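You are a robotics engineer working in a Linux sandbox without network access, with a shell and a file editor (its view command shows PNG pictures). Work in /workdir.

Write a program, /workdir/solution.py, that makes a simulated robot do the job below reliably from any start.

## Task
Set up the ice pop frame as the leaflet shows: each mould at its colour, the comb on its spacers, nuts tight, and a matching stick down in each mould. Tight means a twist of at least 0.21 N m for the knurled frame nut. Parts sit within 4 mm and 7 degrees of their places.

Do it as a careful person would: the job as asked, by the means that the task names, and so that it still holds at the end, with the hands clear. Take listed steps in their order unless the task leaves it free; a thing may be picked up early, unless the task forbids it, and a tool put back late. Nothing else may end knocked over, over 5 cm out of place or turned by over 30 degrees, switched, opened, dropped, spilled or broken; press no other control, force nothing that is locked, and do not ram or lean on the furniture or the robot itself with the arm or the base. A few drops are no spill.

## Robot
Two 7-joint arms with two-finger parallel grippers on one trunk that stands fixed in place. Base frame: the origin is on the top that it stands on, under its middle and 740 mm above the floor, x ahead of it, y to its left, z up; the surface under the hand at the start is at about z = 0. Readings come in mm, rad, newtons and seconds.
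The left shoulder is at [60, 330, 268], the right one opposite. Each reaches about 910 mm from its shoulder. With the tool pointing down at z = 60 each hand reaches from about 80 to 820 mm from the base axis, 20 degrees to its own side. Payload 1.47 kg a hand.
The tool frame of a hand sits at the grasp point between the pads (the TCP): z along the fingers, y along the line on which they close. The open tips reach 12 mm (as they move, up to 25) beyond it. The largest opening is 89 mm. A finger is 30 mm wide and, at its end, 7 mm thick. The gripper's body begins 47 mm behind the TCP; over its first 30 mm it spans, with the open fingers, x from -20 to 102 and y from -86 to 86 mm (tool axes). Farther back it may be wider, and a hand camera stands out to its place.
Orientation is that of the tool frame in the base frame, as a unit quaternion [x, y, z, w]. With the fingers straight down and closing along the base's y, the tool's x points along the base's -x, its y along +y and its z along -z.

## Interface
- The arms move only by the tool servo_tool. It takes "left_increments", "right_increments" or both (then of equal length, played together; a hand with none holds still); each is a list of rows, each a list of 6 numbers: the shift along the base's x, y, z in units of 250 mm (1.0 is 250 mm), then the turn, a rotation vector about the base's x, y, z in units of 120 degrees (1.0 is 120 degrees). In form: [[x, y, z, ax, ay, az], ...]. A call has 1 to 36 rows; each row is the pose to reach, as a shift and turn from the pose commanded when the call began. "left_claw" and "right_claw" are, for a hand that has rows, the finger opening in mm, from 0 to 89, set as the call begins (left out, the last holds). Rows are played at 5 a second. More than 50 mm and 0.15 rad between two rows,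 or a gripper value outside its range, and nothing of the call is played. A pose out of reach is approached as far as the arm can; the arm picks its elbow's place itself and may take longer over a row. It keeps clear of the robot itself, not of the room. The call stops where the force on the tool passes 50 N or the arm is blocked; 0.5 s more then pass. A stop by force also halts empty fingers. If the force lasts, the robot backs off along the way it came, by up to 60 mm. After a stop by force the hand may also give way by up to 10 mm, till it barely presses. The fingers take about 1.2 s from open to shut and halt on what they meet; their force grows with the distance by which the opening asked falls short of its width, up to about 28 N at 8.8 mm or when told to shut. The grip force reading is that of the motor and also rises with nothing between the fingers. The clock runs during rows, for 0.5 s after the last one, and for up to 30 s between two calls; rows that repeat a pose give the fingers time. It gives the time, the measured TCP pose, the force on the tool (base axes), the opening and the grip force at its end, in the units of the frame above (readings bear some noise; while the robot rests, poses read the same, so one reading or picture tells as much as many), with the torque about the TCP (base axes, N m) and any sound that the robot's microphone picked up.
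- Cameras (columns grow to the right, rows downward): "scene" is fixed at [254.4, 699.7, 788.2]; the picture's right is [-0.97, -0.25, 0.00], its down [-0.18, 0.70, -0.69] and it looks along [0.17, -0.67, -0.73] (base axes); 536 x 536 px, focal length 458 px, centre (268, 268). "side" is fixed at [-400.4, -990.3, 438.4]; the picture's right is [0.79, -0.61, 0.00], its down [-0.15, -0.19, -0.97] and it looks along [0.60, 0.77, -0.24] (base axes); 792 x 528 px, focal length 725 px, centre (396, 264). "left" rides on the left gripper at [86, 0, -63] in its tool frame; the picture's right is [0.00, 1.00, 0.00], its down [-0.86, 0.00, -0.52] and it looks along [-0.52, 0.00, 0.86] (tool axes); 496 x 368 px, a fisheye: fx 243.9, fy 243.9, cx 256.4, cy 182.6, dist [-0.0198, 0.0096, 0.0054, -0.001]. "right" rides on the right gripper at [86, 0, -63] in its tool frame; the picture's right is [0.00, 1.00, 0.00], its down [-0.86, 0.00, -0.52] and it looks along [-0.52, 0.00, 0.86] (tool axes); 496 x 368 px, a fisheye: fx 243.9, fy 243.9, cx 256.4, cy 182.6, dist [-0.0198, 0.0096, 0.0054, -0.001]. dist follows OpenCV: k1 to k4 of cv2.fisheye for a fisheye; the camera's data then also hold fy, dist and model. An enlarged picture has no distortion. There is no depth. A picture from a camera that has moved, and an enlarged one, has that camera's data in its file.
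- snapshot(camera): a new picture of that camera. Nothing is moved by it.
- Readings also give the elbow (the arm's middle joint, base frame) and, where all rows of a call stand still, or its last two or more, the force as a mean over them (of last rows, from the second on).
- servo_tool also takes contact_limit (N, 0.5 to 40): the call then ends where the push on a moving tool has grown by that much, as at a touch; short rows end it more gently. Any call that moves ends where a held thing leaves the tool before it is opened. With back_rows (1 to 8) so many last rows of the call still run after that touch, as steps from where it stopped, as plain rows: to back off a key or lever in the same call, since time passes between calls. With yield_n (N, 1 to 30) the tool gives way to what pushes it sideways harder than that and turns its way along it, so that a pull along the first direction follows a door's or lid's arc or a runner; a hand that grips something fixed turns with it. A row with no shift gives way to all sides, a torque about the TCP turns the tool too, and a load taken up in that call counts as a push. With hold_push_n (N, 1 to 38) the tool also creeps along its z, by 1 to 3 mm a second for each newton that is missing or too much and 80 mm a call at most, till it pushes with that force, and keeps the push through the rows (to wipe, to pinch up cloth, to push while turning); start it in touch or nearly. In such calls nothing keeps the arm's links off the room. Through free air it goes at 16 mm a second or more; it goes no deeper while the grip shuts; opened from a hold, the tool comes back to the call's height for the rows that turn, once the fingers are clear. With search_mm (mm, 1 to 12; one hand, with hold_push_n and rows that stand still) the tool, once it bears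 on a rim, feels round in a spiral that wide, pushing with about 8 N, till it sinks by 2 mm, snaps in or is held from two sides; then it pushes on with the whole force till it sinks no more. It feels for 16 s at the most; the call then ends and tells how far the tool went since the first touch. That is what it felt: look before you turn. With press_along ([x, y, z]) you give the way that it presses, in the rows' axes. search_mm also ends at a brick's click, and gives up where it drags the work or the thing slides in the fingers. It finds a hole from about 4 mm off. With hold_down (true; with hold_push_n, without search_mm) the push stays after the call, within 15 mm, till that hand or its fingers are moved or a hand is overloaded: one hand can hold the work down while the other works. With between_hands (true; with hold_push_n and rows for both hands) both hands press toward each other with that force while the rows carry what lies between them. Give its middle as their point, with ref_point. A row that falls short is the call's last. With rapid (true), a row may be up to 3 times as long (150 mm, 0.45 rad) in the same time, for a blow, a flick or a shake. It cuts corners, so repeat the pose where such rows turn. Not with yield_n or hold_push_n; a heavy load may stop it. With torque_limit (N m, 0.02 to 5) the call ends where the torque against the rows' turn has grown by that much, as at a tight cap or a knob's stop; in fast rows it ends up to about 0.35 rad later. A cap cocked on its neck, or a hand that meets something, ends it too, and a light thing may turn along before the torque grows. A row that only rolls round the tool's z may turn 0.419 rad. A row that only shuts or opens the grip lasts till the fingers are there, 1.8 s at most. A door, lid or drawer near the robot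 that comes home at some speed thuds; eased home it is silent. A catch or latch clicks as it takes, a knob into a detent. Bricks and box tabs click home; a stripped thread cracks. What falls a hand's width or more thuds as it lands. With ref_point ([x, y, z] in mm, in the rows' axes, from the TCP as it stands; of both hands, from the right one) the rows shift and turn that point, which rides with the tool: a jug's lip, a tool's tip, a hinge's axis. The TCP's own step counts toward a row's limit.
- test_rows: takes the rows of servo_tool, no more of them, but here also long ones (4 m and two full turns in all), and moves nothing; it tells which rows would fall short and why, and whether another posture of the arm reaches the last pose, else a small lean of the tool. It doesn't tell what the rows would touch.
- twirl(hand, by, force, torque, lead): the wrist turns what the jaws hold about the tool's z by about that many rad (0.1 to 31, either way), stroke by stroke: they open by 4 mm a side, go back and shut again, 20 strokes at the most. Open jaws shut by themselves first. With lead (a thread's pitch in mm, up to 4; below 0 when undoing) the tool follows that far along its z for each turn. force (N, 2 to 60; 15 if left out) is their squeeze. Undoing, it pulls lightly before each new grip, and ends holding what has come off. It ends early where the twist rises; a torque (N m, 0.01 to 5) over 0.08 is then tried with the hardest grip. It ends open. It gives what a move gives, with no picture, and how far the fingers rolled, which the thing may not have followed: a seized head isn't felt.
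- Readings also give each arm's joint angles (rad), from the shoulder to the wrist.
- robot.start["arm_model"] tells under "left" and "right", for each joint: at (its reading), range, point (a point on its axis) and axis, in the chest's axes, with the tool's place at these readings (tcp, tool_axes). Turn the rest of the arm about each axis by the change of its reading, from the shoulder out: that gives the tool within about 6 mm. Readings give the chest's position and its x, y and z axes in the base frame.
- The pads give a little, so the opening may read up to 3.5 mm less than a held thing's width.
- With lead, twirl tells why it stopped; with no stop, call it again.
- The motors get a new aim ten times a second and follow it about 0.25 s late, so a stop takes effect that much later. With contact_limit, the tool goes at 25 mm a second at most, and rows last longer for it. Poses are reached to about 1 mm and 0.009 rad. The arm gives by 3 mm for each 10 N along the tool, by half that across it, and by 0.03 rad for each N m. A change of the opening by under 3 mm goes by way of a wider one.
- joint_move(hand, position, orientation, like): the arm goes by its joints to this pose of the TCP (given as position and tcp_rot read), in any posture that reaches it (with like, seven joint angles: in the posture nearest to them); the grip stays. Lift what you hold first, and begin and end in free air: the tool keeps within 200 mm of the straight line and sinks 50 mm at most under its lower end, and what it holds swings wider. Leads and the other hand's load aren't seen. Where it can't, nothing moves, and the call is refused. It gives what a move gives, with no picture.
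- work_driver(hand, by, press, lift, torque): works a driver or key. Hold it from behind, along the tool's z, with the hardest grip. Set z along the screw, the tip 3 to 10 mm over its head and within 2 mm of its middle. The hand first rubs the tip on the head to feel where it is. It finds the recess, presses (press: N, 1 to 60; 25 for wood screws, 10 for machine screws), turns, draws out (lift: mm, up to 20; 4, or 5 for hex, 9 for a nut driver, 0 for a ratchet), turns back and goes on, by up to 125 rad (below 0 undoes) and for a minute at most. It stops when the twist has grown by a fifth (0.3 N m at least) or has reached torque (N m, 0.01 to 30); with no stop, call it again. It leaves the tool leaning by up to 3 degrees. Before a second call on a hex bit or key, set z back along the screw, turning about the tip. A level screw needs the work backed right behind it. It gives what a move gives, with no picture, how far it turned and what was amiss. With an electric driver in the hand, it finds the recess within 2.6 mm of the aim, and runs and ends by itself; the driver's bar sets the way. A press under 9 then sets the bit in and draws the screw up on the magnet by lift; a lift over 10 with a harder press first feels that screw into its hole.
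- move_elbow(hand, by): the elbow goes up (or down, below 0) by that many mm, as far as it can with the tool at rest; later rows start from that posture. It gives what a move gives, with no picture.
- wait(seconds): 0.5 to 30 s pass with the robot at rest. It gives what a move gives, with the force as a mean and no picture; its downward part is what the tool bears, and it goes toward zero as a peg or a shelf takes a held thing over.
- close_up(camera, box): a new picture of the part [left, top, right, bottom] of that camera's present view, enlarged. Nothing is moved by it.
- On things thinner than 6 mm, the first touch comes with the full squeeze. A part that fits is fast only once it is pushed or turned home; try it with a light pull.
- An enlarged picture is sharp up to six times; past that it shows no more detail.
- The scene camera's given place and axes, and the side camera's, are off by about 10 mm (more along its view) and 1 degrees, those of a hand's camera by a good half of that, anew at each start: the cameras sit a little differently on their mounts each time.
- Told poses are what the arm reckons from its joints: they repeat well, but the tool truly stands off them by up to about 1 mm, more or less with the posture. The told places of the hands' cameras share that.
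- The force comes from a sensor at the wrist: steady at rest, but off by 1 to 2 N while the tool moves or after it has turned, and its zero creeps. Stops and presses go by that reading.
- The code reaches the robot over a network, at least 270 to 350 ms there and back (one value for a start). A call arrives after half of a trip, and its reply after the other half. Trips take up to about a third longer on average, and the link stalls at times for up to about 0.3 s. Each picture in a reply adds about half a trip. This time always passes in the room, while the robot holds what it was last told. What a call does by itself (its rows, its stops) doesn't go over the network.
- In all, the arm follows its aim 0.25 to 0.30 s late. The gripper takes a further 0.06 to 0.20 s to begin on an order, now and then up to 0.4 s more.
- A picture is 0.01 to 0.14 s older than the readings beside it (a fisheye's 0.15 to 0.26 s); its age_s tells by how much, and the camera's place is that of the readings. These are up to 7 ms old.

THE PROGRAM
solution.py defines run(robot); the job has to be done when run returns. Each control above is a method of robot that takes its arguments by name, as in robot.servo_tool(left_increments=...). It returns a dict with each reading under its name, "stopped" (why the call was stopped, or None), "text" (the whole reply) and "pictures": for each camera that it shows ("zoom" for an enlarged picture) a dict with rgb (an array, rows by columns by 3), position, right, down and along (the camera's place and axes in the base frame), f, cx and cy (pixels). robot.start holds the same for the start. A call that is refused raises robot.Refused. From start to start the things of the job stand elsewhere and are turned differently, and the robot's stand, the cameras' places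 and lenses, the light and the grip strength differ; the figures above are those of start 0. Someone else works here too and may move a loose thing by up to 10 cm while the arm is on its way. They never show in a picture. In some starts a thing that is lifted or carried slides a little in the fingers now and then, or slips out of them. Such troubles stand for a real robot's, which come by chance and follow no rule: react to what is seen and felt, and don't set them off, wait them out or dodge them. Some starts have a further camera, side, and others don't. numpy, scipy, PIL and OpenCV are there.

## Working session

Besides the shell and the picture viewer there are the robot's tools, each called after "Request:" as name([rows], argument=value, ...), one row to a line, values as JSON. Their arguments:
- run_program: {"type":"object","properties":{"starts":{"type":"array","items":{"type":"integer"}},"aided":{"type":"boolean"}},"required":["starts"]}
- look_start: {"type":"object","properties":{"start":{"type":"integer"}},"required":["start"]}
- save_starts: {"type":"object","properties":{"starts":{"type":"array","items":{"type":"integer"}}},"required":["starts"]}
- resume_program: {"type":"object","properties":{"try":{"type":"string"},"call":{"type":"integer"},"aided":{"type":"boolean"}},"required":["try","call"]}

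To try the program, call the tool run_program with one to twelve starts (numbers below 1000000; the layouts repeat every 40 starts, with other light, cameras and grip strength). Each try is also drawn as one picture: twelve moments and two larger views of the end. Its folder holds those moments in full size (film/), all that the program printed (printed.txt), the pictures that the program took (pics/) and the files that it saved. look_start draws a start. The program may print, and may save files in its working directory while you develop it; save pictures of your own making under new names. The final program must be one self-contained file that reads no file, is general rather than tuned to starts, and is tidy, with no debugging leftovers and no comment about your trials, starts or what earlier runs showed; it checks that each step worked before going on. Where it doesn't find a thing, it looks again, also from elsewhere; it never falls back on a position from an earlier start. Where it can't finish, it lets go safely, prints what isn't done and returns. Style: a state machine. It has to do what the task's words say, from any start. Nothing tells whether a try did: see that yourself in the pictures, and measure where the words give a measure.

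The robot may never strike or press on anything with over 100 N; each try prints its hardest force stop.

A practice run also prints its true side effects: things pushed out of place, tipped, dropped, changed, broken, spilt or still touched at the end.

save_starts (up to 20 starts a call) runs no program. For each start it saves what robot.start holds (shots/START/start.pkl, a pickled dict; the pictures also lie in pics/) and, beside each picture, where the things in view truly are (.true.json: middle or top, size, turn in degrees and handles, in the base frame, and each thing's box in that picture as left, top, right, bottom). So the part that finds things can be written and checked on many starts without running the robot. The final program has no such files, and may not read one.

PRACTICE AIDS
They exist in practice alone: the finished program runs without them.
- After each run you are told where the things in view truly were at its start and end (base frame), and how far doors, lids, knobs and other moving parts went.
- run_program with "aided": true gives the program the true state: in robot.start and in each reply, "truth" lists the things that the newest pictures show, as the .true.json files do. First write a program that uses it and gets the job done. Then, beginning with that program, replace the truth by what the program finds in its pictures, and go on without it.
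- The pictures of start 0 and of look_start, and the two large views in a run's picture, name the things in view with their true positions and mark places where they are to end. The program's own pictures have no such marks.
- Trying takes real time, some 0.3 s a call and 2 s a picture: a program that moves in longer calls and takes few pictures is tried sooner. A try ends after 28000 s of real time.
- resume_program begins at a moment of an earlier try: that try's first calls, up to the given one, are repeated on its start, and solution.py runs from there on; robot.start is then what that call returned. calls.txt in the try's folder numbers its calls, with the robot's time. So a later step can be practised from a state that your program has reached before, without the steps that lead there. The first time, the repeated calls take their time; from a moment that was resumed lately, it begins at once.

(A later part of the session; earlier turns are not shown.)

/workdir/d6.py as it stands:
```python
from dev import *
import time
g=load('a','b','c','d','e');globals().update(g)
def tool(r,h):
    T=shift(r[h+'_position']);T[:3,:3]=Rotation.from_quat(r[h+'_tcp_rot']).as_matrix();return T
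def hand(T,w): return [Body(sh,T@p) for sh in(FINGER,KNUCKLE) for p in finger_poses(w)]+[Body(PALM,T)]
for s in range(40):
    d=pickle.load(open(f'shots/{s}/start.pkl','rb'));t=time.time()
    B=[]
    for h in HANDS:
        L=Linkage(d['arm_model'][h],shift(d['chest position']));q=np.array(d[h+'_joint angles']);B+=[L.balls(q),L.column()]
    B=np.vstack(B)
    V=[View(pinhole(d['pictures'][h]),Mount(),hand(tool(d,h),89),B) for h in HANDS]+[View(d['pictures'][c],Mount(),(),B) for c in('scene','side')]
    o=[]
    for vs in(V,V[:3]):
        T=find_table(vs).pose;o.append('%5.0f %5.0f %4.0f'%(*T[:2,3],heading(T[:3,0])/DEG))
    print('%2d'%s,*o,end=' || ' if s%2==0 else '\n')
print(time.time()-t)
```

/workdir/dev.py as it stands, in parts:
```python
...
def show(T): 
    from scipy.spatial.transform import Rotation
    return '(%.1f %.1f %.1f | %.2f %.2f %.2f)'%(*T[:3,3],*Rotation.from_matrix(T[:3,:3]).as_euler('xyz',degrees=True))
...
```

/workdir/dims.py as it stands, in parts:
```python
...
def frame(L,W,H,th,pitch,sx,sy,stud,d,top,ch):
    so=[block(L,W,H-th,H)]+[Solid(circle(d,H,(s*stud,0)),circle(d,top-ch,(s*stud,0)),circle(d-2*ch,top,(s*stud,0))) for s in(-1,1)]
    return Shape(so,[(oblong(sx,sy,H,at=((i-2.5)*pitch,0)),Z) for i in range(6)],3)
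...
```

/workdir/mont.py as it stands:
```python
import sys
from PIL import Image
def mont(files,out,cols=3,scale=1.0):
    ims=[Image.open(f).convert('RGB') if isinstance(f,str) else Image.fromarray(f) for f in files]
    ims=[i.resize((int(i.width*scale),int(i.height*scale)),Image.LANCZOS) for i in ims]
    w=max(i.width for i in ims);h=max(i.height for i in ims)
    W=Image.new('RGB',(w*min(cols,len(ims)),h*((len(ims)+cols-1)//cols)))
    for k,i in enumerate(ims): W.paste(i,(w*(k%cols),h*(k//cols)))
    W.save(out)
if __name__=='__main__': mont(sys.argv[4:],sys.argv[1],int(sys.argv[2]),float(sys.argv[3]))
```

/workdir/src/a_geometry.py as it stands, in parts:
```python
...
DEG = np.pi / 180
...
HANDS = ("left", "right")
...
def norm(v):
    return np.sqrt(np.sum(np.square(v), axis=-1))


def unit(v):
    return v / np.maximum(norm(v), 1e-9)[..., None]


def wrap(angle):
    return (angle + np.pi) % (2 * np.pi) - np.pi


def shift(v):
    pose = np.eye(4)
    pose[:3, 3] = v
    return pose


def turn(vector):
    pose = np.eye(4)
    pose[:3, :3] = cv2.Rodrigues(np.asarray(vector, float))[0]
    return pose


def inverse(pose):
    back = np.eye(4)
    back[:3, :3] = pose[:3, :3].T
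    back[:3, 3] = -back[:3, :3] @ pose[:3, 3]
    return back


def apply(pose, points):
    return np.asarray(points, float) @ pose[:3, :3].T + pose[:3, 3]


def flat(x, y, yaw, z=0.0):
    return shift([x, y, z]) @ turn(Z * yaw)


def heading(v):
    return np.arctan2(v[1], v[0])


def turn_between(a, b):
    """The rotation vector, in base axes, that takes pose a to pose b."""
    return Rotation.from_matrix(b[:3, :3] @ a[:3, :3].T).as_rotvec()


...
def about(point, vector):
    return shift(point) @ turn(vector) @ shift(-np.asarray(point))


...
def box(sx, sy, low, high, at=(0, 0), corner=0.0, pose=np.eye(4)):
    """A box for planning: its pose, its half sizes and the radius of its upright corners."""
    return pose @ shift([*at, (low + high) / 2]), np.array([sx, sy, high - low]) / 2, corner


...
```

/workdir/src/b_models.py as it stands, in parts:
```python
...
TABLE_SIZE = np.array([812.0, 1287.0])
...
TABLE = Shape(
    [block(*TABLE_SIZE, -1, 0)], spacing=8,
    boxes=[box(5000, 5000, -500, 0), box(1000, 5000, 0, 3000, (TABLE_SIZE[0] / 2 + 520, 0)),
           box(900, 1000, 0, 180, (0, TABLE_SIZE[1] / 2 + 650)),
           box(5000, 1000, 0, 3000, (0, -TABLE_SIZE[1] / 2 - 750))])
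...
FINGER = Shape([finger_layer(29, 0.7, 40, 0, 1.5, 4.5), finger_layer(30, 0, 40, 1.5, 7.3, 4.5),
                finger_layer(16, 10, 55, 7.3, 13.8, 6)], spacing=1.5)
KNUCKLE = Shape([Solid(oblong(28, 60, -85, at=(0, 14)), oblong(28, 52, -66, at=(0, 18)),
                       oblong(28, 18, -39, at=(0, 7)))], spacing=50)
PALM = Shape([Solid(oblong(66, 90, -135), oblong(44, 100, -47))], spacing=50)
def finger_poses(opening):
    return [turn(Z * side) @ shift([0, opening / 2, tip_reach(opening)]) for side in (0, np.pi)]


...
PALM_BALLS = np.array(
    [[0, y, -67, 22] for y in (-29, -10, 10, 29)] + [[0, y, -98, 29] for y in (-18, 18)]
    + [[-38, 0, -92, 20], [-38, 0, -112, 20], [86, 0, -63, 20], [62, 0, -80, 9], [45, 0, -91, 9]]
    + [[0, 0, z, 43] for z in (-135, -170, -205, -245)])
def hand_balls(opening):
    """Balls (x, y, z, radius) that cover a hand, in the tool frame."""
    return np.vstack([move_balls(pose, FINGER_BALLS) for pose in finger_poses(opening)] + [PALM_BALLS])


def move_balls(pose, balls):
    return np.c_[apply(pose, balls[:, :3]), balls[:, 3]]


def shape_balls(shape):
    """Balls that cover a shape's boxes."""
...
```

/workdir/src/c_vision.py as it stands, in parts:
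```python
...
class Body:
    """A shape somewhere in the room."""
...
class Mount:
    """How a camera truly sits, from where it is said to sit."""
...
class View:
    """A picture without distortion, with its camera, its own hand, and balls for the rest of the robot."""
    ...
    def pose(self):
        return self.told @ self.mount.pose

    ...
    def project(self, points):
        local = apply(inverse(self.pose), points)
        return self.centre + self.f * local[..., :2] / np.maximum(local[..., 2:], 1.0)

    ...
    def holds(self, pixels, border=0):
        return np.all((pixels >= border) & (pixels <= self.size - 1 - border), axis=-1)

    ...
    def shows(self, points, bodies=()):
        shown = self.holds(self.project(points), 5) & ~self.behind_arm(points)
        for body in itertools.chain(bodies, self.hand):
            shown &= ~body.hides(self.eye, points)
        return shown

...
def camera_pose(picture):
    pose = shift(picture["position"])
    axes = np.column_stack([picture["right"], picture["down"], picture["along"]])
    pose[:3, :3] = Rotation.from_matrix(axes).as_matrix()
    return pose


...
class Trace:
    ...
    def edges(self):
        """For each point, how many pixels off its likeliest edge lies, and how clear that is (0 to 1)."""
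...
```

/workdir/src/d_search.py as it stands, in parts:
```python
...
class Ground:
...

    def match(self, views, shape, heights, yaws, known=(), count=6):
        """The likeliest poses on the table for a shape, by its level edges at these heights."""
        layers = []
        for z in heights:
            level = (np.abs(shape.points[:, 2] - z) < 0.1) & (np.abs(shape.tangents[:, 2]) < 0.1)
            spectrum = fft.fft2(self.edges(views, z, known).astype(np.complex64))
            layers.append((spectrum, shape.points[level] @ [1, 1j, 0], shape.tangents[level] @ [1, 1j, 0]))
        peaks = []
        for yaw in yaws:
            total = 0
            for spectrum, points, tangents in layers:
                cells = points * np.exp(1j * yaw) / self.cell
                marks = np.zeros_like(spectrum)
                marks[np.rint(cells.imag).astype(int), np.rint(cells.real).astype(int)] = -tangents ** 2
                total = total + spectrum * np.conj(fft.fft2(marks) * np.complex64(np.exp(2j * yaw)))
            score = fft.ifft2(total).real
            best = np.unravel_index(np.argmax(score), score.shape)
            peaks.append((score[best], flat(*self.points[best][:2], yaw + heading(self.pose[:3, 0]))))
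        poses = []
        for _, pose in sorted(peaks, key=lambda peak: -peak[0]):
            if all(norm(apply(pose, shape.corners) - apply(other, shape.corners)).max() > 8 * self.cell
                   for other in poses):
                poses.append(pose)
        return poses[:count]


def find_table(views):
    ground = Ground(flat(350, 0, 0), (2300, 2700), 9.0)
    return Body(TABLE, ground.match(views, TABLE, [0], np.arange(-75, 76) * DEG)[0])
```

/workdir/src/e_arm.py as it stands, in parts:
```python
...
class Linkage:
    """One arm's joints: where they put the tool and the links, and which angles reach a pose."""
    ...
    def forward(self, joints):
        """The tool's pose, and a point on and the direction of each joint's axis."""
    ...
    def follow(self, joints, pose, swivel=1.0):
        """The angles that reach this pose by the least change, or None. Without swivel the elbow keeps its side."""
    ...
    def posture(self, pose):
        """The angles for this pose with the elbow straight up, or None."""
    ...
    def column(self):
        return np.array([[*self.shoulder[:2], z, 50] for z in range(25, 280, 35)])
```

```bash
cd /workdir && python3 - <<'E'
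s=open('src/d_search.py').read()
s=s.replace('''    def match(self, views, shape, heights, yaws, known=(), count=6):
        """The likeliest poses on the table for a shape, by its level edges at these heights."""''','''    def match(self, views, shape, heights, yaws, known=(), bears=()):
        """The likeliest level poses of a shape, by its edges at these heights. It may have to bear some points."""''')
s=s.replace('''            best = np.unravel_index(np.argmax(score), score.shape)
            peaks.append((score[best], flat(*self.points[best][:2], yaw + heading(self.pose[:3, 0]))))''','''            turned = turn(Z * (yaw + heading(self.pose[:3, 0])))
            for point in bears:
                score *= np.all(np.abs((point - self.points) @ turned[:3, :2]) < shape.high[:2] - 30, axis=2)
            best = np.unravel_index(np.argmax(score), score.shape)
            peaks.append((score[best], shift(self.points[best]) @ turned))''')
s=s.replace('return poses[:count]','return poses[:6]')
s=s.replace('''def find_table(views):''','''def find_table(views, shoulders):''').replace('''np.arange(-75, 76) * DEG)[0])''','''np.arange(-75, 76) * DEG, bears=shoulders)[0])''')
open('src/d_search.py','w').write(s)
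s=open('d6.py').read()
s=s.replace('find_table(vs)','find_table(vs,[[60,330,0],[60,-330,0]])')
open('d6.py','w').write(s)
E
python3 d6.py
```

```text
 0   350   -99    0   377  -108    1 ||  1   359    45    0   368    45    0
 2   377    27    0   143   -18    4 ||  3   341   171   -1   395   171   -1
 4  -100    18    0   -73    99   -7 ||  5   314   171  -46   323   171  -46
 6   368    45    0   350    54   -3 ||  7   350    27    0   377    18    0
 8   368   -27    0   377   -45    1 ||  9   368    27    0   359    18    0
10   368   -27    0   368   -27    0 || 11   368    81    0   359    81    0
12   359   -90    0   359   -90   -1 || 13   341   171   -1   359   162    1
14   260   -18    0   260   -45    0 || 15   260   -81   -1   269   -81   -1
16   350    -9   -2   350    -9   -2 || 17   359   135    1   395   108   -5
18  -118   234   13  -118   243   13 || 19   359   -36    1   359   -45    1
20   359    81   -1   -64   126   -6 || 21   368   180  -46   368   180  -46
22   305   -72   -1   170  -243  -16 || 23   350    -9    1   359     9   -1
24    80    63   -5   314    27    0 || 25   395   153  -44   404   162  -44
26   332   -27    1   332   -18    0 || 27   287   -36    1   287   -36    1
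28   359   -27    0   350   -27    0 || 29   350   171    0   359   207   -1
30   368    45   -1   368    45   -1 || 31   260    36    0   260    36    0
32   359   -18    0   368   -27    1 || 33   314   171  -46   341   135  -43
34   359   -27    0   359   -27    0 || 35   368   -36    0   359   -36    0
36   395   171  -46   404   162  -44 || 37   305   -72   -1   305   -63   -2
38   359   -27    0   359   -27    0 || 39   368  -225    0   368  -225    0
1.446772575378418
```

```bash
cd /workdir && cat > src/f_motion.py <<'E'


# ---------------------------------------------------------------- moving

CAMERA = shift([86, 0, -63]) @ turn(Y * -31.1 * DEG) @ turn(Z * np.pi / 2)
STAND_BALLS = np.array([[-10, 0, 25, 58], [-10, 0, 70, 52], [-85, 0, 85, 40]]
                       + [[-30 - 0.1 * z, 0, z, 30] for z in range(120, 900, 35)])
OPEN = 89.0


class Trouble(Exception):
    """A step did not go as planned."""


def pointing_down(yaw, pitch=0.0):
    """The tool's axes with its x, the camera's side, toward yaw. Pitch lifts that side."""
    return turn(Z * yaw) @ turn(X * np.pi) @ turn(Y * pitch)


def between(start, goal, step=45.0):
    """Poses along the straight way from start to goal, at most a row apart."""
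    move, rotation = goal[:3, 3] - start[:3, 3], turn_between(start, goal)
    count = int(max(norm(move) / step, norm(rotation) / 0.14)) + 1
    return [shift(move * k / count) @ about(start[:3, 3], rotation * k / count) @ start for k in range(1, count + 1)]


def ball_gaps(balls, others):
    return (distance.cdist(balls[:, :3], others[:, :3]) - others[:, 3]).min(1) - balls[:, 3]


class Space:
    """The boxes of some bodies, and some balls, that are to be kept clear of."""

    def __init__(self, bodies, balls):
        boxes = [(inverse(body.pose @ pose), half, corner) for body in bodies for pose, half, corner in body.shape.boxes]
        boxes.append((shift(Z * 500), np.array([5000, 5000, 500]), 0))
        self.backs, self.halves, self.corners = map(np.array, zip(*boxes))
        self.balls = balls

    def box_gaps(self, points, which):
        backs, corners = self.backs[which], self.corners[which][:, None]
        out = np.abs(points @ backs[:, :3, :3].transpose(0, 2, 1) + backs[:, None, :3, 3]) - self.halves[which][:, None]
        x, y, z = out[..., 0] + corners, out[..., 1] + corners, out[..., 2]
        side = np.hypot(np.maximum(x, 0), np.maximum(y, 0)) + np.minimum(np.maximum(x, y), 0) - corners
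        return np.hypot(np.maximum(side, 0), np.maximum(z, 0)) + np.minimum(np.maximum(side, z), 0)

    def gap(self, balls, enough=30.0):
        """How far these balls are from the nearest thing, up to what is enough."""
        middle = balls[:, :3].mean(0, keepdims=True)
        spread = np.max(norm(balls[:, :3] - middle) + balls[:, 3])
        near = self.box_gaps(middle, slice(None))[:, 0] < spread + enough
        to_boxes = (self.box_gaps(balls[:, :3], near) - balls[:, 3]).min(initial=enough)
        return min(to_boxes, ball_gaps(balls, self.balls).min())


class Arm:
    """One arm with its hand and camera."""

    def __init__(self, cell, hand):
        self.cell, self.hand = cell, hand
        chest = shift(cell.readings["chest position"])
        chest[:3, :3] = np.transpose(cell.readings["chest axes"])
        self.linkage = Linkage(cell.readings["arm_model"][hand], chest)
        self.lens = cell.readings["pictures"][hand]
        self.mount = Mount()
        self.calibrated = False
        self.load = self.load_in_tool = None

    def reading(self, name):
        return np.array(self.cell.readings[f"{self.hand}_{name}"], float)

    @property
    def pose(self):
        pose = shift(self.reading("position"))
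        pose[:3, :3] = Rotation.from_quat(self.reading("tcp_rot")).as_matrix()
        return pose

    @property
    def joints(self):
        return self.reading("joint angles")

    @property
    def opening(self):
        return float(np.clip(self.reading("gripper_width"), 0, OPEN))

    @property
    def other(self):
        return next(arm for arm in self.cell.arms if arm is not self)

    def carried_balls(self):
        """Balls for the hand and its load, in the tool frame."""
        load = [move_balls(self.load_in_tool, shape_balls(self.load.shape))] if self.load else []
        return np.vstack([hand_balls(self.opening)] + load)

    def balls(self, joints):
        return np.vstack([self.linkage.balls(joints), move_balls(self.linkage.forward(joints)[0], self.carried_balls())])

    def gap(self, space, joints, carried):
        """How far the arm, with these balls at its tool, is from the room and from its own upper links."""
        links, carried = self.linkage.balls(joints), move_balls(self.linkage.forward(joints)[0], carried)
        return min(space.gap(carried), space.gap(links[3:], 40) - 10, ball_gaps(carried, links[:9]).min())

    def picture(self, point=None, width=None):
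        """A view that is so many mm wide about a point, or else the widest view."""
        size = np.array(self.lens["rgb"].shape[1::-1])
        centre, half = np.array([self.lens["cx"], self.lens["cy"] - 20]), 0.8 * self.lens["f"]
        if point is not None:
            local = apply(inverse(self.pose @ CAMERA @ self.mount.pose), point)
            centre += [0, 20] + self.lens["f"] * np.arctan2(norm(local[:2]), local[2]) * unit(local[:2])
            half = min(half, self.lens["f"] * np.arctan(width / 2 / norm(local)))
        half = np.minimum(half, size / 2 - 10)
        centre = np.clip(centre, half, size - half)
        reply = self.cell.call("close_up", camera=self.hand, box=[int(v) for v in (*(centre - half), *(centre + half))])
        hand = [Body(shape, self.pose @ pose) for shape in (FINGER, KNUCKLE) for pose in finger_poses(self.opening)]
        balls = np.vstack([self.linkage.balls(self.joints), self.other.balls(self.other.joints), self.cell.trunk])
        return View(reply["pictures"]["zoom"], self.mount, hand + [Body(PALM, self.pose)], balls)

    def play(self, poses, claw=None, **options):
        """Takes the tool through these poses. Returns why it was stopped, or None."""
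        while poses:
            start, rows = self.pose, []
            while poses and len(rows) < 36 and norm(turn_between(start, poses[0])) < 3.0:
                pose, *poses = poses
                rows.append([*(pose[:3, 3] - start[:3, 3]) / 250, *turn_between(start, pose) / (120 * DEG)])
            options[f"{self.hand}_increments"] = np.array(rows).tolist()
            if claw is not None:
                options[f"{self.hand}_claw"] = float(claw)
            stopped = self.cell.call("servo_tool", **options)["stopped"]
            if stopped:
                return stopped
        return None

    def move(self, poses, claw=None):
        """Plays poses through free air, and makes sure that the last one was reached."""
        stopped = self.play(poses, claw)
        if stopped or norm(self.pose[:3, 3] - poses[-1][:3, 3]) > 8 or norm(turn_between(self.pose, poses[-1])) > 0.06:
            raise Trouble(stopped or f"the {self.hand} hand fell short")

    def raised(self, joints, z):
        """The angles with the tool at height z, drawn in or let out as far as the arm's reach needs."""
        pose = self.linkage.forward(joints)[0]
        out = unit((pose[:3, 3] - self.linkage.shoulder) * [1, 1, 0])
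        for stretch in (0, -50, 50, -130):
            angles = self.linkage.follow(joints, shift(Z * (z - pose[2, 3]) + out * stretch) @ pose, swivel=0.0)
            if angles is not None:
                return angles
        return joints

    def stations(self, knots):
        """Joint angles along straight lines between these knots, half a row apart, with a rest at each knot."""
        path = []
        for start, end in zip(knots, knots[1:]):
            poses = [self.linkage.forward(joints)[0] for joints in np.linspace(start, end, 9)]
            rows = np.cumsum([0] + [max(norm(b[:3, 3] - a[:3, 3]) / 42, norm(turn_between(a, b)) / 0.128, 1e-6)
                                    for a, b in zip(poses, poses[1:])])
            if rows[-1] > 0.03:
                shares = np.interp(np.linspace(0, rows[-1], 2 * int(rows[-1]) + 3), rows, np.linspace(0, 1, 9))
                path += [start + share * (end - start) for share in shares[1:]] + [end, end]
        return path[:-2] or [knots[-1]] * 2

    def route(self, end, space):
        """The best way to these joint angles: straight, or up, over and down, or by way of a folded posture."""
        start, carried = self.joints, self.carried_balls()
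        least = min(4, *[self.gap(space, joints, carried) for joints in (start, end)]) - 0.7
        top = max(self.linkage.forward(joints)[0][2, 3] for joints in (start, end))
        best, best_cost = None, np.inf
        for fold, rise in itertools.product((None, (-0.5, 2.3), (0.1, 1.5), (-0.1, 2.6)), (None, 0, 35, 80, 140, 220)):
            if fold and best:
                break
            knots = [start, end] if rise is None else [start, *[self.raised(q, top + rise) for q in (start, end)], end]
            if fold:
                folded = np.array([0, fold[0], 0, fold[1], 0, np.pi - sum(fold), 0])
                knots[len(knots) // 2:len(knots) // 2] = [folded + q * [1, 0, 0, 0, 0, 0, 1] for q in (start, end)]
            path = self.stations(knots)
            cost = len(path)
            for joints in path:
                gap = self.gap(space, joints, carried) if cost < best_cost else -np.inf
                cost += np.square(max(0, 26 - gap) / 7) if gap > least else np.inf
            if cost < best_cost:
                best, best_cost = path, cost
        return best

    def drive(self, path, goal, claw=None):
        """Follows a route. Where the elbow would stray from it, the arm first takes the planned posture."""
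        rows = [(joints, self.linkage.forward(joints)[0]) for joints in path[1::2]]
        rows[-1] = (path[-1], goal)
        space = self.cell.space(self.load, balls=self.other.balls(self.other.joints))
        while rows:
            joints, count = self.joints, 0
            for planned, pose in rows:
                joints = self.linkage.follow(joints, pose)
                if joints is None or self.strays(space, joints, planned):
                    break
                count += 1
            count = max(count, 1)
            self.move([pose for _, pose in rows[:count]], claw)
            (planned, pose), rows = rows[count - 1], rows[count:]
            self.cell.trace("drive", self, planned, joints, count, len(rows))
            if rows or self.strays(space, self.joints, planned):
                self.cell.call("joint_move", hand=self.hand, position=pose[:3, 3].tolist(), like=planned.tolist(),
                               orientation=Rotation.from_matrix(pose[:3, :3]).as_quat().tolist())

    def strays(self, space, joints, planned):
        links = self.linkage.balls(joints)[3:]
        off = norm(links - self.linkage.balls(planned)[3:]).max()
        return off > 130 or (off > 25 and space.gap(links) < 20)

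    def travel(self, goal, claw=None):
        """Goes to a pose in free air, after the other arm has made way."""
        end = self.linkage.posture(goal)
        path = None if end is None else self.route(end, self.cell.space(self.load))
        if not path:
            raise Trouble(f"no free way for the {self.hand} arm")
        self.other.make_way(np.vstack([self.balls(joints) for joints in path[::-2]]))
        self.drive(path, goal, claw)

    def make_way(self, swept):
        """Parks the arm clear of these balls, and well away from the work, unless it is clear already."""
        if ball_gaps(self.balls(self.joints)[3:], swept).min() > 35:
            return
        space = self.cell.space(self.load, balls=self.other.balls(self.other.joints))
        postures = [np.array([bearing, shoulder, 0, elbow, 0, np.pi - shoulder - elbow, np.clip(self.joints[6], -2.5, 2.5)])
                    for bearing in np.arange(-160, 161, 20) * DEG
                    for shoulder, elbow in ((-0.5, 2.35), (0.0, 1.9), (0.3, 1.2))]
        work = swept[:, :3].mean(0)
        postures.sort(key=lambda q: np.abs(q - self.joints).max() - norm(self.linkage.forward(q)[0][:3, 3] - work) / 280)
        for needed, joints in itertools.product((90, 35), postures):
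            if (self.gap(space, joints, self.carried_balls()) > 15
                    and ball_gaps(self.balls(joints)[3:], swept).min() > needed and (path := self.route(joints, space))):
                self.drive(path, self.linkage.forward(joints)[0])
                return
        raise Trouble(f"the {self.hand} arm can't make way")
E
cat > src/g_cell.py <<'E'


# ---------------------------------------------------------------- the robot and what it knows of the room

class Cell:
    """The robot, and the things that it has found."""

    def __init__(self, robot):
        self.robot = robot
        self.readings = dict(robot.start)
        self.arms = [Arm(self, hand) for hand in HANDS]
        self.trunk = np.vstack([STAND_BALLS] + [arm.linkage.column() for arm in self.arms])
        self.table = self.frame = None
        self.things = []

    def call(self, name, **arguments):
        try:
            reply = getattr(self.robot, name)(**arguments)
        except self.robot.Refused as refusal:
            raise Trouble(f"{name} was refused: {refusal}") from None
        self.readings.update(reply)
        for arm in self.arms:
            if arm.load:
                arm.load.pose = arm.pose @ arm.load_in_tool
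        return reply

    def trace(self, *what):
        pass

    def space(self, *left_out, balls=np.zeros((0, 4))):
        bodies = [body for body in self.things + [self.table] if body and body not in left_out]
        return Space(bodies, np.vstack([self.trunk, balls]))

    def first_looks(self):
        """Lifts each hand where it is, and tips its camera down, for views that show the table's edges."""
        views = []
        for arm in sorted(self.arms, key=lambda arm: -arm.pose[2, 3]):
            goal = arm.pose @ about(Z * -200, Y * 25 * DEG)
            goal[2, 3] = 400
            arm.move(between(arm.pose, goal))
            views.append(arm.picture())
        balls = np.vstack([arm.balls(arm.linkage.told) for arm in self.arms] + [self.trunk[:3]])
        fixed = [picture for name, picture in self.robot.start["pictures"].items() if name not in HANDS]
        return views, [View(picture, Mount(), (), balls) for picture in fixed]

    def go_to_see(self, points, far, earlier=(), arms=None, pitches=(28,)):
        """Takes a camera to where it adds most to the earlier views of these points. Returns its arm."""
        points, options = np.array(points, float), []
        sights = [(unit(view.eye - points), view.holds(view.project(points)), view.shows(points, self.things), view)
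                  for view in earlier]
        aims = points[::max(1, len(points) // 25)]
        for arm, aim, yaw, pitch in itertools.product(arms or self.arms, aims, np.arange(0, 360, 30) * DEG, pitches):
            camera = pointing_down(yaw, pitch * DEG) @ CAMERA
            camera[:3, 3] = aim - far * camera[:3, 2]
            local = apply(inverse(camera), points)
            worth = 1.0 * np.all(np.abs(local[:, :2] / local[:, 2:] + [0, 0.3]) < [0.9, 0.55], axis=1)
            for ray, in_field, shown, view in sights:
                alike = np.exp(12 * (np.sum(unit(camera[:3, 3] - points) * ray, axis=1) - 1))
                worth *= (1 - 0.45 * shown) * (1 - 0.7 * alike * in_field)
                if view.mount is arm.mount:
                    worth *= 1 - 0.2 * max(0, view.told[:3, 0] @ camera[:3, 0]) ** 2
            tool = camera @ inverse(CAMERA)
            out = tool[:3, 3] - 200 * tool[:3, 2] - arm.linkage.shoulder
            roll = arm.linkage.sense * wrap(heading(out) - yaw)
            effort = norm(tool[:3, 3] - arm.pose[:3, 3]) / 300 + abs(roll - arm.joints[6])
            crowded = ball_gaps(move_balls(tool, PALM_BALLS), arm.other.linkage.balls(arm.other.joints)).min() < 120
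            options.append((worth.sum() / (7 + effort + 3 * crowded), arm, tool))
        space = self.space(*[arm.load for arm in self.arms])
        for _, arm, tool in sorted(options, key=lambda option: -option[0]):
            joints = arm.linkage.posture(tool)
            if joints is not None and arm.gap(space, joints, arm.carried_balls()) > 25 and arm.route(joints, space):
                arm.travel(tool)
                return arm
        raise Trouble("no camera can get a view of it")

    def table_points(self):
        steps = [np.linspace(-side / 2 + 50, side / 2 - 50, int(side / 70)) for side in TABLE_SIZE]
        points = apply(self.table.pose, [[x, y, 15] for x, y in itertools.product(*steps)])
        return points[distance.cdist(points, [arm.linkage.shoulder for arm in self.arms]).min(1) < 850]
E
python3 - <<'E'
s=open('src/a_geometry.py').read()
s=s.replace("from scipy.spatial.transform","from scipy.spatial import distance\nfrom scipy.spatial.transform")
open('src/a_geometry.py','w').write(s)
s=open('src/b_models.py').read()
s=s.replace("boxes=[box(5000, 5000, -500, 0), box(1000","boxes=[box(1000")
open('src/b_models.py','w').write(s)
E
cat > fake.py <<'E'
# kinematic stand-in for the robot (dev only)
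import numpy as np,pickle
from scipy.spatial.transform import Rotation
class Fake:
    class Refused(Exception): pass
    def __init__(s,g,n):
        s.g=g;s.start=pickle.load(open(f'/workdir/shots/{n}/start.pkl','rb'));s.r={k:v for k,v in s.start.items() if k!='pictures'};s.log=[]
        s.L={h:g['Linkage'](s.start['arm_model'][h],g['shift'](s.start['chest position'])) for h in('left','right')}
    def pose(s,h):
        T=s.g['shift'](s.r[h+'_position']);T[:3,:3]=Rotation.from_quat(s.r[h+'_tcp_rot']).as_matrix();return T
    def put(s,h,T,q): s.r[h+'_position']=T[:3,3].copy();s.r[h+'_tcp_rot']=Rotation.from_matrix(T[:3,:3]).as_quat();s.r[h+'_joint angles']=q
    def out(s,n,dt,**k): s.r['t']+=dt;s.log.append(n);return dict(s.r,**{'stopped':None,'text':'',**k})
    def servo_tool(s,**k):
        for h in s.L:
            if h+'_increments' in k:
                T0=s.pose(h);rows=np.array(k[h+'_increments']);assert len(rows)<=36
                if h+'_claw' in k: s.r[h+'_gripper_width']=k[h+'_claw']
                for row in rows:
                    T=T0.copy();T[:3,3]+=row[:3]*250;T[:3,:3]=Rotation.from_rotvec(row[3:]*2*np.pi/3).as_matrix()@T0[:3,:3];P=s.pose(h)
                    if np.linalg.norm(T[:3,3]-P[:3,3])>50 or np.linalg.norm(s.g['turn_between'](P,T))>.15: raise s.Refused('long row')
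                    q=s.L[h].follow(np.array(s.r[h+'_joint angles']),T)
                    if q is None: print('  FAKE short',h,np.round(s.r[h+'_joint angles'],2));break
                    s.put(h,T,q)
        return s.out('servo',len(rows)*.2+.9)
    def joint_move(s,hand,position,orientation,like):
        T=s.g['shift'](position);T[:3,:3]=Rotation.from_quat(orientation).as_matrix();s.put(hand,T,np.array(like));return s.out('joint',2.5)
    def close_up(s,camera,box):
        T=s.pose(camera)@s.g['CAMERA']
        return s.out('pic',.5,pictures={'zoom':dict(rgb=np.full((496,496,3),80,np.uint8),position=T[:3,3],right=T[:3,0],down=T[:3,1],along=T[:3,2],f=240,cx=248,cy=248)})
E
cat > d7.py <<'E'
from dev import *
from fake import Fake
import time,sys
g=load();globals().update(g)
p=pickle.load(open('runs/008_start0/log.pkl','rb'))[1];T=shift(p['read']['left_position']);T[:3,:3]=Rotation.from_quat(p['read']['left_tcp_rot']).as_matrix();print(show(inverse(T@CAMERA)@camera_pose(p)),p['f'])
for s,tp in((0,(360,-99,0)),(3,(360,171,0)),(21,(368,180,-45*DEG)),(39,(360,-225,0)),(15,(260,-81,0))):
    r=Fake(g,s);c=Cell(r);t=time.time();V,_=c.first_looks();c.table=Body(TABLE,flat(*tp));P=c.table_points()
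    for k in range(8):
        a=c.go_to_see(P,470,V);V.append(a.picture());print(a.hand[0],V[-1].eye[:2].round(),'%.0f'%(heading(a.pose[:3,0])/DEG),end='; ')
    print('\n',s,'t',r.r['t'],'cpu',time.time()-t,r.log.count('joint'),np.bincount(sum(v.shows(P)*1 for v in V)))
E
python3 d7.py
```

```text
(-0.2 0.7 -0.3 | 0.21 0.04 0.02) 172.1
l [230. 403.] -60; r [  29. -204.] 0; r [ 561. -505.] -120; l [490. 263.] -120; r [  -9. -670.] 120; l [  4. 310.] 90; r [ 524. -216.] -30; l [50.  6.] 180; 
 0 t 72.89999999999999 cpu 2.778514862060547 7 [ 4  3 18 34 43 43 29 19  5]
r [ 360. -327.] 90; l [101. 276.] 0; l [490. 577.] 120; r [  29. -422.] -0; r [ 561. -191.] 120; l [ 62. 742.] -120; l [596. 288.] 30; r [-9. 44.] -120; 
 3 t 78.20000000000002 cpu 2.873789072036743 7 [ 3  0 17 44 50 41 25 16  2]
l [-80. 110.] 0; r [554. 275.] 60; l [-291.  -10.] -60; r [ 274. -342.] 0; r [  20. -178.] 30; l [116. 195.] -30; l [702. 523.] 60; l [401. 725.] 60; 
 21 t 80.60000000000002 cpu 20.387964487075806 10 [ 4  3  7 33 54 40 30 17]
r [ 302. -491.] -60; l [360. 203.] -90; r [ 524. -342.] -30; l [101. 369.] 0; l [561. 346.] -120; r [ 373. -727.] 60; l [  53. -108.] 150; r [561. -98.] 120; 
 39 t 64.9 cpu 3.408688545227051 5 [ 5  2  8 37 61 44 26 14]
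l [260. 347.] -90; r [ 202. -347.] -60; r [ -74. -173.] 30; l [  1. 513.] -0; l [461. 490.] -120; l [ 96. -33.] 150; r [ 331. -421.] -90; l [-83. 325.] 60; 
 15 t 89.5 cpu 9.95745587348938 10 [ 5  1 14 44 64 44 18  8]
```

```bash
cd /workdir && df -h . | tail -1; du -sh runs shots; python3 -c "
import pickle,numpy as np
from PIL import Image
p=pickle.load(open('runs/008_start0/log.pkl','rb'))[1];print(np.abs(np.int32(Image.open('runs/008_start0/pics/002_zoom.png'))-p['rgb']).max())"
cat > exp/logtail.py <<'E'


# ======== dev only
import pickle, time, traceback
class Logged:
    def __init__(s, robot):
        s.r, s.start, s.Refused, s.n, s.t = robot, robot.start, robot.Refused, 0, 0
        s.f = open('log.pkl', 'wb'); s.txt = open('notes.txt', 'w'); s.put('start', {}, robot.start); globals()['LOG'] = s
    def put(s, name, k, r):
        if isinstance(r, dict):
            s.t = r.get('t', s.t)
            r = dict(r, pictures={c: {a: b for a, b in p.items() if a != 'rgb'} for c, p in r.get('pictures', {}).items()})
        pickle.dump((s.n, name, k, r), s.f); s.f.flush()
    def note(s, *a): print('%3d %5.0f' % (s.n, s.t), *a, file=s.txt, flush=True)
    def __getattr__(s, name):
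        def f(**k):
            s.n += 1
            try: r = getattr(s.r, name)(**k)
            except s.r.Refused as e: s.put(name, k, str(e)); s.note('REFUSED', name, e); raise
            s.put(name, k, r)
            if r.get('stopped'): s.note('stopped', name, r['stopped'][:230])
            return r
        return f
E
cat > build.py <<'E'
import glob,sys
src=''.join(open(f).read() for f in sorted(glob.glob('/workdir/src/*.py')))
for a in sys.argv[1:]: src+=open(f'/workdir/exp/{a}.py').read()
compile(src,'solution.py','exec');open('/workdir/solution.py','w').write(src);print(len(src.splitlines()),'lines')
E
cat > exp/survey.py <<'E'
def run(robot):
    robot=Logged(robot);c=Cell(robot)
    c.trace=lambda w,a,planned,pred,n,left: LOG.note(a.hand,n,left,'plan',planned.round(2),'pred',None if pred is None else pred.round(2),'got',a.joints.round(2))
    V,F=c.first_looks();c.table=find_table(V+F,[a.linkage.shoulder for a in c.arms]);P=c.table_points()
    print(c.table.pose[:2,3],round(heading(c.table.pose[:3,0])/DEG))
    for k in range(7):
        try: a=c.go_to_see(P,470,V);V.append(a.picture())
        except Trouble as e: print(e)
E
python3 build.py logtail survey
```

```text
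/dev/vda        252G  1.7G   80G   3% /
135M	runs
183M	shots
0
1052 lines
```

Request:
run_program(starts=[6,12,33])

```text
start 6: the program ran to its end; ended at 71 s after 39 calls; force stops 0; side effects: none; picture: runs/010_start6/film.png
truly, at the start (base frame, mm): ice pop frame middle [360.0, 18.0, 65.0], turned 99.0 degrees; orange pop mould middle [459.0, 346.0, 50.0], turned -124.0 degrees; pink pop mould middle [354.0, 345.0, 50.0], turned -124.0 degrees; green pop mould middle [161.0, 434.0, 42.0], turned 153.0 degrees; orange pop mould middle [388.0, 394.0, 50.0], turned -124.0 degrees; green pop mould middle [387.0, 249.0, 37.0], turned -111.0 degrees; pink pop mould middle [493.0, 395.0, 50.0], turned -124.0 degrees; orange pop stick middle [373.0, -344.0, 62.0], turned -81.0 degrees; pink pop stick middle [425.0, -287.0, 62.0], turned -81.0 degrees; green pop stick middle [433.0, -335.0, 62.0], turned -81.0 degrees; orange pop stick middle [417.0, -240.0, 62.0], turned -81.0 degrees; green pop stick middle [358.0, -250.0, 62.0], turned -81.0 degrees; pink pop stick middle [365.0, -297.0, 62.0], turned -81.0 degrees; stick comb middle [224.0, -24.0, 6.0], turned 92.0 degrees; spacer middle [158.0, 115.0, 11.0], turned -71.0 degrees; spacer middle [242.0, -284.0, 11.0], turned 92.0 degrees
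truly, at the end (base frame, mm): ice pop frame middle [360.0, 18.0, 65.0], turned 99.0 degrees; orange pop mould middle [459.0, 346.0, 50.0], turned -124.0 degrees; pink pop mould middle [354.0, 345.0, 50.0], turned -124.0 degrees; green pop mould middle [161.0, 434.0, 42.0], turned 153.0 degrees; orange pop mould middle [388.0, 394.0, 50.0], turned -124.0 degrees; green pop mould middle [387.0, 249.0, 37.0], turned -111.0 degrees; pink pop mould middle [493.0, 395.0, 50.0], turned -124.0 degrees; orange pop stick middle [373.0, -344.0, 62.0], turned -81.0 degrees; pink pop stick middle [425.0, -287.0, 62.0], turned -81.0 degrees; green pop stick middle [433.0, -335.0, 62.0], turned -81.0 degrees; orange pop stick middle [417.0, -240.0, 62.0], turned -81.0 degrees; green pop stick middle [358.0, -250.0, 62.0], turned -81.0 degrees; pink pop stick middle [365.0, -297.0, 62.0], turned -81.0 degrees; stick comb middle [224.0, -24.0, 6.0], turned 92.0 degrees; spacer middle [158.0, 115.0, 11.0], turned -71.0 degrees; spacer middle [242.0, -284.0, 11.0], turned 92.0 degrees
[368.  36.] 0

start 12: the program ran to its end; ended at 66 s after 35 calls; force stops 0; side effects: none; picture: runs/010_start12/film.png
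truly, at the start (base frame, mm): ice pop frame middle [378.0, -40.0, 65.0], turned -90.0 degrees; orange pop mould middle [572.0, 180.0, 42.0], turned 126.0 degrees; pink pop mould middle [306.0, 169.0, 44.0], turned 145.0 degrees; green pop mould middle [341.0, 428.0, 13.0], turned 50.0 degrees; orange pop mould middle [303.0, 284.0, 50.0], turned -92.0 degrees; green pop mould middle [473.0, 169.0, 42.0], turned 132.0 degrees; pink pop mould middle [484.0, 337.0, 42.0], turned 25.0 degrees; orange pop stick middle [349.0, -376.0, 62.0], turned -97.0 degrees; pink pop stick middle [414.0, -336.0, 62.0], turned -97.0 degrees; green pop stick middle [409.0, -383.0, 62.0], turned -97.0 degrees; orange pop stick middle [420.0, -288.0, 62.0], turned -97.0 degrees; green pop stick middle [361.0, -281.0, 62.0], turned -97.0 degrees; pink pop stick middle [355.0, -328.0, 62.0], turned -97.0 degrees; stick comb middle [260.0, -36.0, 6.0], turned -90.0 degrees; spacer middle [106.0, 51.0, 11.0], turned 14.0 degrees; spacer middle [107.0, -231.0, 11.0], turned 87.0 degrees
truly, at the end (base frame, mm): ice pop frame middle [378.0, -40.0, 65.0], turned -90.0 degrees; orange pop mould middle [572.0, 180.0, 42.0], turned 126.0 degrees; pink pop mould middle [306.0, 169.0, 44.0], turned 145.0 degrees; green pop mould middle [341.0, 428.0, 13.0], turned 50.0 degrees; orange pop mould middle [303.0, 284.0, 50.0], turned -92.0 degrees; green pop mould middle [473.0, 169.0, 42.0], turned 132.0 degrees; pink pop mould middle [484.0, 337.0, 42.0], turned 25.0 degrees; orange pop stick middle [349.0, -376.0, 62.0], turned -97.0 degrees; pink pop stick middle [414.0, -336.0, 62.0], turned -97.0 degrees; green pop stick middle [409.0, -383.0, 62.0], turned -97.0 degrees; orange pop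 stick middle [420.0, -288.0, 62.0], turned -97.0 degrees; green pop stick middle [361.0, -281.0, 62.0], turned -97.0 degrees; pink pop stick middle [355.0, -328.0, 62.0], turned -97.0 degrees; stick comb middle [260.0, -36.0, 6.0], turned -90.0 degrees; spacer middle [106.0, 51.0, 11.0], turned 14.0 degrees; spacer middle [107.0, -231.0, 11.0], turned 87.0 degrees
[359.   0.] 0

start 33: the program ran to its end; ended at 24 s after 13 calls; force stops 0; side effects: none; picture: runs/010_start33/film.png
truly, at the start (base frame, mm): ice pop frame middle [291.0, 153.0, 65.0], turned -133.0 degrees; orange pop mould middle [557.0, 341.0, 50.0], turned -135.0 degrees; pink pop mould middle [401.0, 467.0, 13.0], turned 109.0 degrees; green pop mould middle [689.0, 373.0, 42.0], turned -64.0 degrees; orange pop mould middle [496.0, 402.0, 50.0], turned -135.0 degrees; green pop mould middle [482.0, 211.0, 42.0], turned -17.0 degrees; pink pop mould middle [635.0, 265.0, 42.0], turned 102.0 degrees; orange pop stick middle [83.0, -160.0, 62.0], turned -129.0 degrees; pink pop stick middle [160.0, -160.0, 62.0], turned -129.0 degrees; green pop stick middle [130.0, -197.0, 62.0], turned -129.0 degrees; orange pop stick middle [190.0, -123.0, 62.0], turned -129.0 degrees; green pop stick middle [144.0, -85.0, 62.0], turned -129.0 degrees; pink pop stick middle [113.0, -122.0, 62.0], turned -129.0 degrees; stick comb middle [202.0, 195.0, 6.0], turned -133.0 degrees; spacer middle [209.0, 426.0, 11.0], turned -125.0 degrees; spacer middle [97.0, 199.0, 11.0], turned -152.0 degrees
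truly, at the end (base frame, mm): ice pop frame middle [291.0, 153.0, 65.0], turned -133.0 degrees; orange pop mould middle [557.0, 341.0, 50.0], turned -135.0 degrees; pink pop mould middle [401.0, 467.0, 13.0], turned 109.0 degrees; green pop mould middle [689.0, 373.0, 42.0], turned -64.0 degrees; orange pop mould middle [496.0, 402.0, 50.0], turned -135.0 degrees; green pop mould middle [482.0, 211.0, 42.0], turned -17.0 degrees; pink pop mould middle [635.0, 265.0, 42.0], turned 102.0 degrees; orange pop stick middle [83.0, -160.0, 62.0], turned -129.0 degrees; pink pop stick middle [160.0, -160.0, 62.0], turned -129.0 degrees; green pop stick middle [130.0, -197.0, 62.0], turned -129.0 degrees; orange pop stick middle [190.0, -123.0, 62.0], turned -129.0 degrees; green pop stick middle [144.0, -85.0, 62.0], turned -129.0 degrees; pink pop stick middle [113.0, -122.0, 62.0], turned -129.0 degrees; stick comb middle [202.0, 195.0, 6.0], turned -133.0 degrees; spacer middle [209.0, 426.0, 11.0], turned -125.0 degrees; spacer middle [97.0, 199.0, 11.0], turned -152.0 degrees
[305. 162.] -46
the left hand fell short
the left hand fell short
the left hand fell short
the left hand fell short
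the left hand fell short
the left hand fell short
the left hand fell short
```

```bash
cd /workdir && cat >> dev.py <<'E'
def readlog(run):
    from PIL import Image
    out=[];f=open(f'{run}/log.pkl','rb')
    while True:
        try: n,name,k,r=pickle.load(f)
        except Exception: break
        out.append((n,name,k,r))
    return out
def withrgb(run,n,r):
    from PIL import Image
    return dict(r,pictures={c:dict(p,rgb=np.array(Image.open(f'{run}/pics/{n:03d}_{c}.png').convert('RGB'))) for c,p in r.get('pictures',{}).items()})
E
head -14 runs/010_start12/notes.txt | sed 's/  */ /g'; python3 -c "
from dev import *
for n,name,k,r in readlog('runs/010_start33')[1:9]: print(n,name,[a for a in k][:1],len(list(k.values())[0]),r.get('left_position'),r.get('left_joint angles'),r.get('right_position'),r.get('right_joint angles'))
print(r['text'][:300],np.round(k['left_increments'][-1],2))"
```

```text
 5 9 left 13 0 plan [-0.74 -0.25 0. 1.86 0.37 1.86 -2.26] pred [ 0.07 -0.33 -0.65 1.87 0.22 1.79 -2.08] got [ 0.05 -0.33 -0.64 1.87 0.23 1.79 -2.08]
 7 13 right 13 0 plan [-0.85 -0.08 0. 1.68 0.33 1.91 -2.37] pred [ 0.64 -0.37 -1.22 1.69 0.07 1.83 -2.07] got [ 0.65 -0.37 -1.23 1.69 0.08 1.84 -2.07]
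 9 16 left 6 9 plan [-0.96 -0.51 -0.42 2. 0.2 1.94 -2.34] pred [-0.44 -0.86 -0.74 2.03 -0.04 1.93 -1.94] got [-0.33 -0.77 -0.76 2. -0. 1.9 -1.97]
 11 21 left 3 6 plan [-1.62 -0.63 -0.28 2.08 0.18 2.04 -2.51] pred [-1.21 -0.86 -0.55 2.12 0.03 2.03 -2.16] got [-1.13 -0.76 -0.55 2.09 0.07 2. -2.22]
 13 25 left 3 3 plan [-2.28 -0.75 -0.13 2.16 0.16 2.14 -2.68] pred [-1.92 -0.9 -0.38 2.2 0.07 2.13 -2.33] got [-1.85 -0.83 -0.36 2.18 0.09 2.1 -2.4 ]
 15 27 left 2 1 plan [-2.7 -0.82 -0.04 2.21 0.15 2.2 -2.79] pred [-2.34 -0.93 -0.28 2.25 0.1 2.18 -2.42] got [-2.28 -0.87 -0.26 2.22 0.1 2.17 -2.49]
 17 30 left 1 0 plan [-2.9 -0.86 0. 2.24 0.14 2.23 -2.84] pred [-2.6 -0.88 -0.15 2.25 0.12 2.21 -2.62] got [-2.53 -0.89 -0.19 2.25 0.12 2.2 -2.57]
 19 32 right 5 8 plan [-0.49 -0.42 -0.74 1.84 0.2 1.84 -2.11] pred [-0.1 -0.78 -0.91 1.87 -0.07 1.81 -1.73] got [ 0.01 -0.74 -0.94 1.85 -0.06 1.81 -1.78]
 21 35 right 4 4 plan [-1.38 -0.45 -0.36 1.95 0.3 1.85 -2.14] pred [-0.83 -0.7 -0.73 2. 0.05 1.76 -1.78] got [-0.74 -0.67 -0.74 1.97 0.08 1.78 -1.83]
 23 39 right 4 0 plan [-2.23 -0.48 0. 2.06 0.4 1.85 -2.18] pred [-1.63 -0.55 -0.41 2.08 0.24 1.77 -1.95] got [-1.63 -0.55 -0.42 2.08 0.24 1.77 -1.95]
 25 44 left 21 0 plan [-0.72 0.45 0. 1.05 0.48 1.72 -1.71] pred [-1.26 0.58 0.92 1.07 0.04 1.65 -1.48] got [-1.24 0.56 0.87 1.07 0.06 1.65 -1.49]
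 27 48 right 12 13 plan [-0.28 -0.66 -0.22 2.17 0.35 1.79 -1.91] pred [-0.93 -0.68 0.26 2.14 0.56 1.99 -2.25] got [-0.99 -0.65 0.22 2.14 0.53 1.97 -2.22]
 29 53 right 10 3 plan [ 0.85 -0.76 -0.05 2.25 0.44 1.81 -1.88] pred [ 0.32 -0.83 0.31 2.22 0.63 2.04 -2.21] got [ 0.27 -0.8 0.26 2.22 0.6 2. -2.17]
 31 56 right 3 0 plan [ 1.2 -0.79 0. 2.28 0.47 1.82 -1.87] pred [ 1.03 -0.79 0.09 2.27 0.52 1.87 -1.95] got [ 1.03 -0.79 0.09 2.26 0.51 1.87 -1.95]
1 servo_tool ['right_increments'] 4 [387.9, 419.5, 310.5] [-0.813, -0.534, 0.426, 2.25, 0.215, 1.388, 2.66] [232.9, 40.8, 400.2] [0.852, -0.019, 0.061, 1.581, 0.353, 1.836, -2.18]
2 close_up ['camera'] 5 None None None None
3 servo_tool ['left_increments'] 4 [302.9, 419.1, 400.4] [-0.852, -0.405, 0.457, 1.876, -0.016, 2.021, 2.676] [233.1, 40.8, 400.3] [0.852, -0.017, 0.061, 1.58, 0.354, 1.838, -2.18]
4 close_up ['camera'] 4 None None None None
5 servo_tool ['left_increments'] 23 [125.6, 167.8, 623.0] [-0.192, -0.391, 0.953, 0.89, -0.202, 2.67, 1.77] [233.1, 40.7, 400.3] [0.852, -0.017, 0.061, 1.58, 0.354, 1.838, -2.18]
6 joint_move ['hand'] 4 [125.7, 167.3, 623.7] [1.243, -0.077, 0.257, 0.801, -0.407, 2.806, 2.391] [233.1, 40.7, 400.3] [0.852, -0.017, 0.061, 1.58, 0.354, 1.838, -2.18]
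7 servo_tool ['left_increments'] 18 [18.2, 141.1, 621.2] [1.511, -0.026, 0.611, 0.768, -0.461, 2.8, 2.323] [233.1, 40.7, 400.3] [0.852, -0.017, 0.061, 1.58, 0.354, 1.838, -2.18]
8 servo_tool ['left_increments'] 16 [18.5, 141.2, 621.3] [1.51, -0.026, 0.609, 0.768, -0.459, 2.801, 2.325] [233.1, 40.7, 400.3] [0.852, -0.017, 0.061, 1.58, 0.354, 1.838, -2.18]
t: 16.9
left_position: [18.5, 141.2, 621.3]
left_tcp_rot: [0.928, 0.293, 0.217, -0.079]
left_wrist_force: [2.6, 1.4, -0.5]
left_moment: [-0.13, 0.2, -0.02]
left_gripper_width: 88.8
left_gripper_force: 0.1
left_joint angles: [1.51, -0.026, 0.609, 0.768, -0.459, 2.801, 2.325]
left_elbow: [31.9, 293.0, [-0.82 -0.12 -0.93 -0.01 -0.01 -0.54]
```

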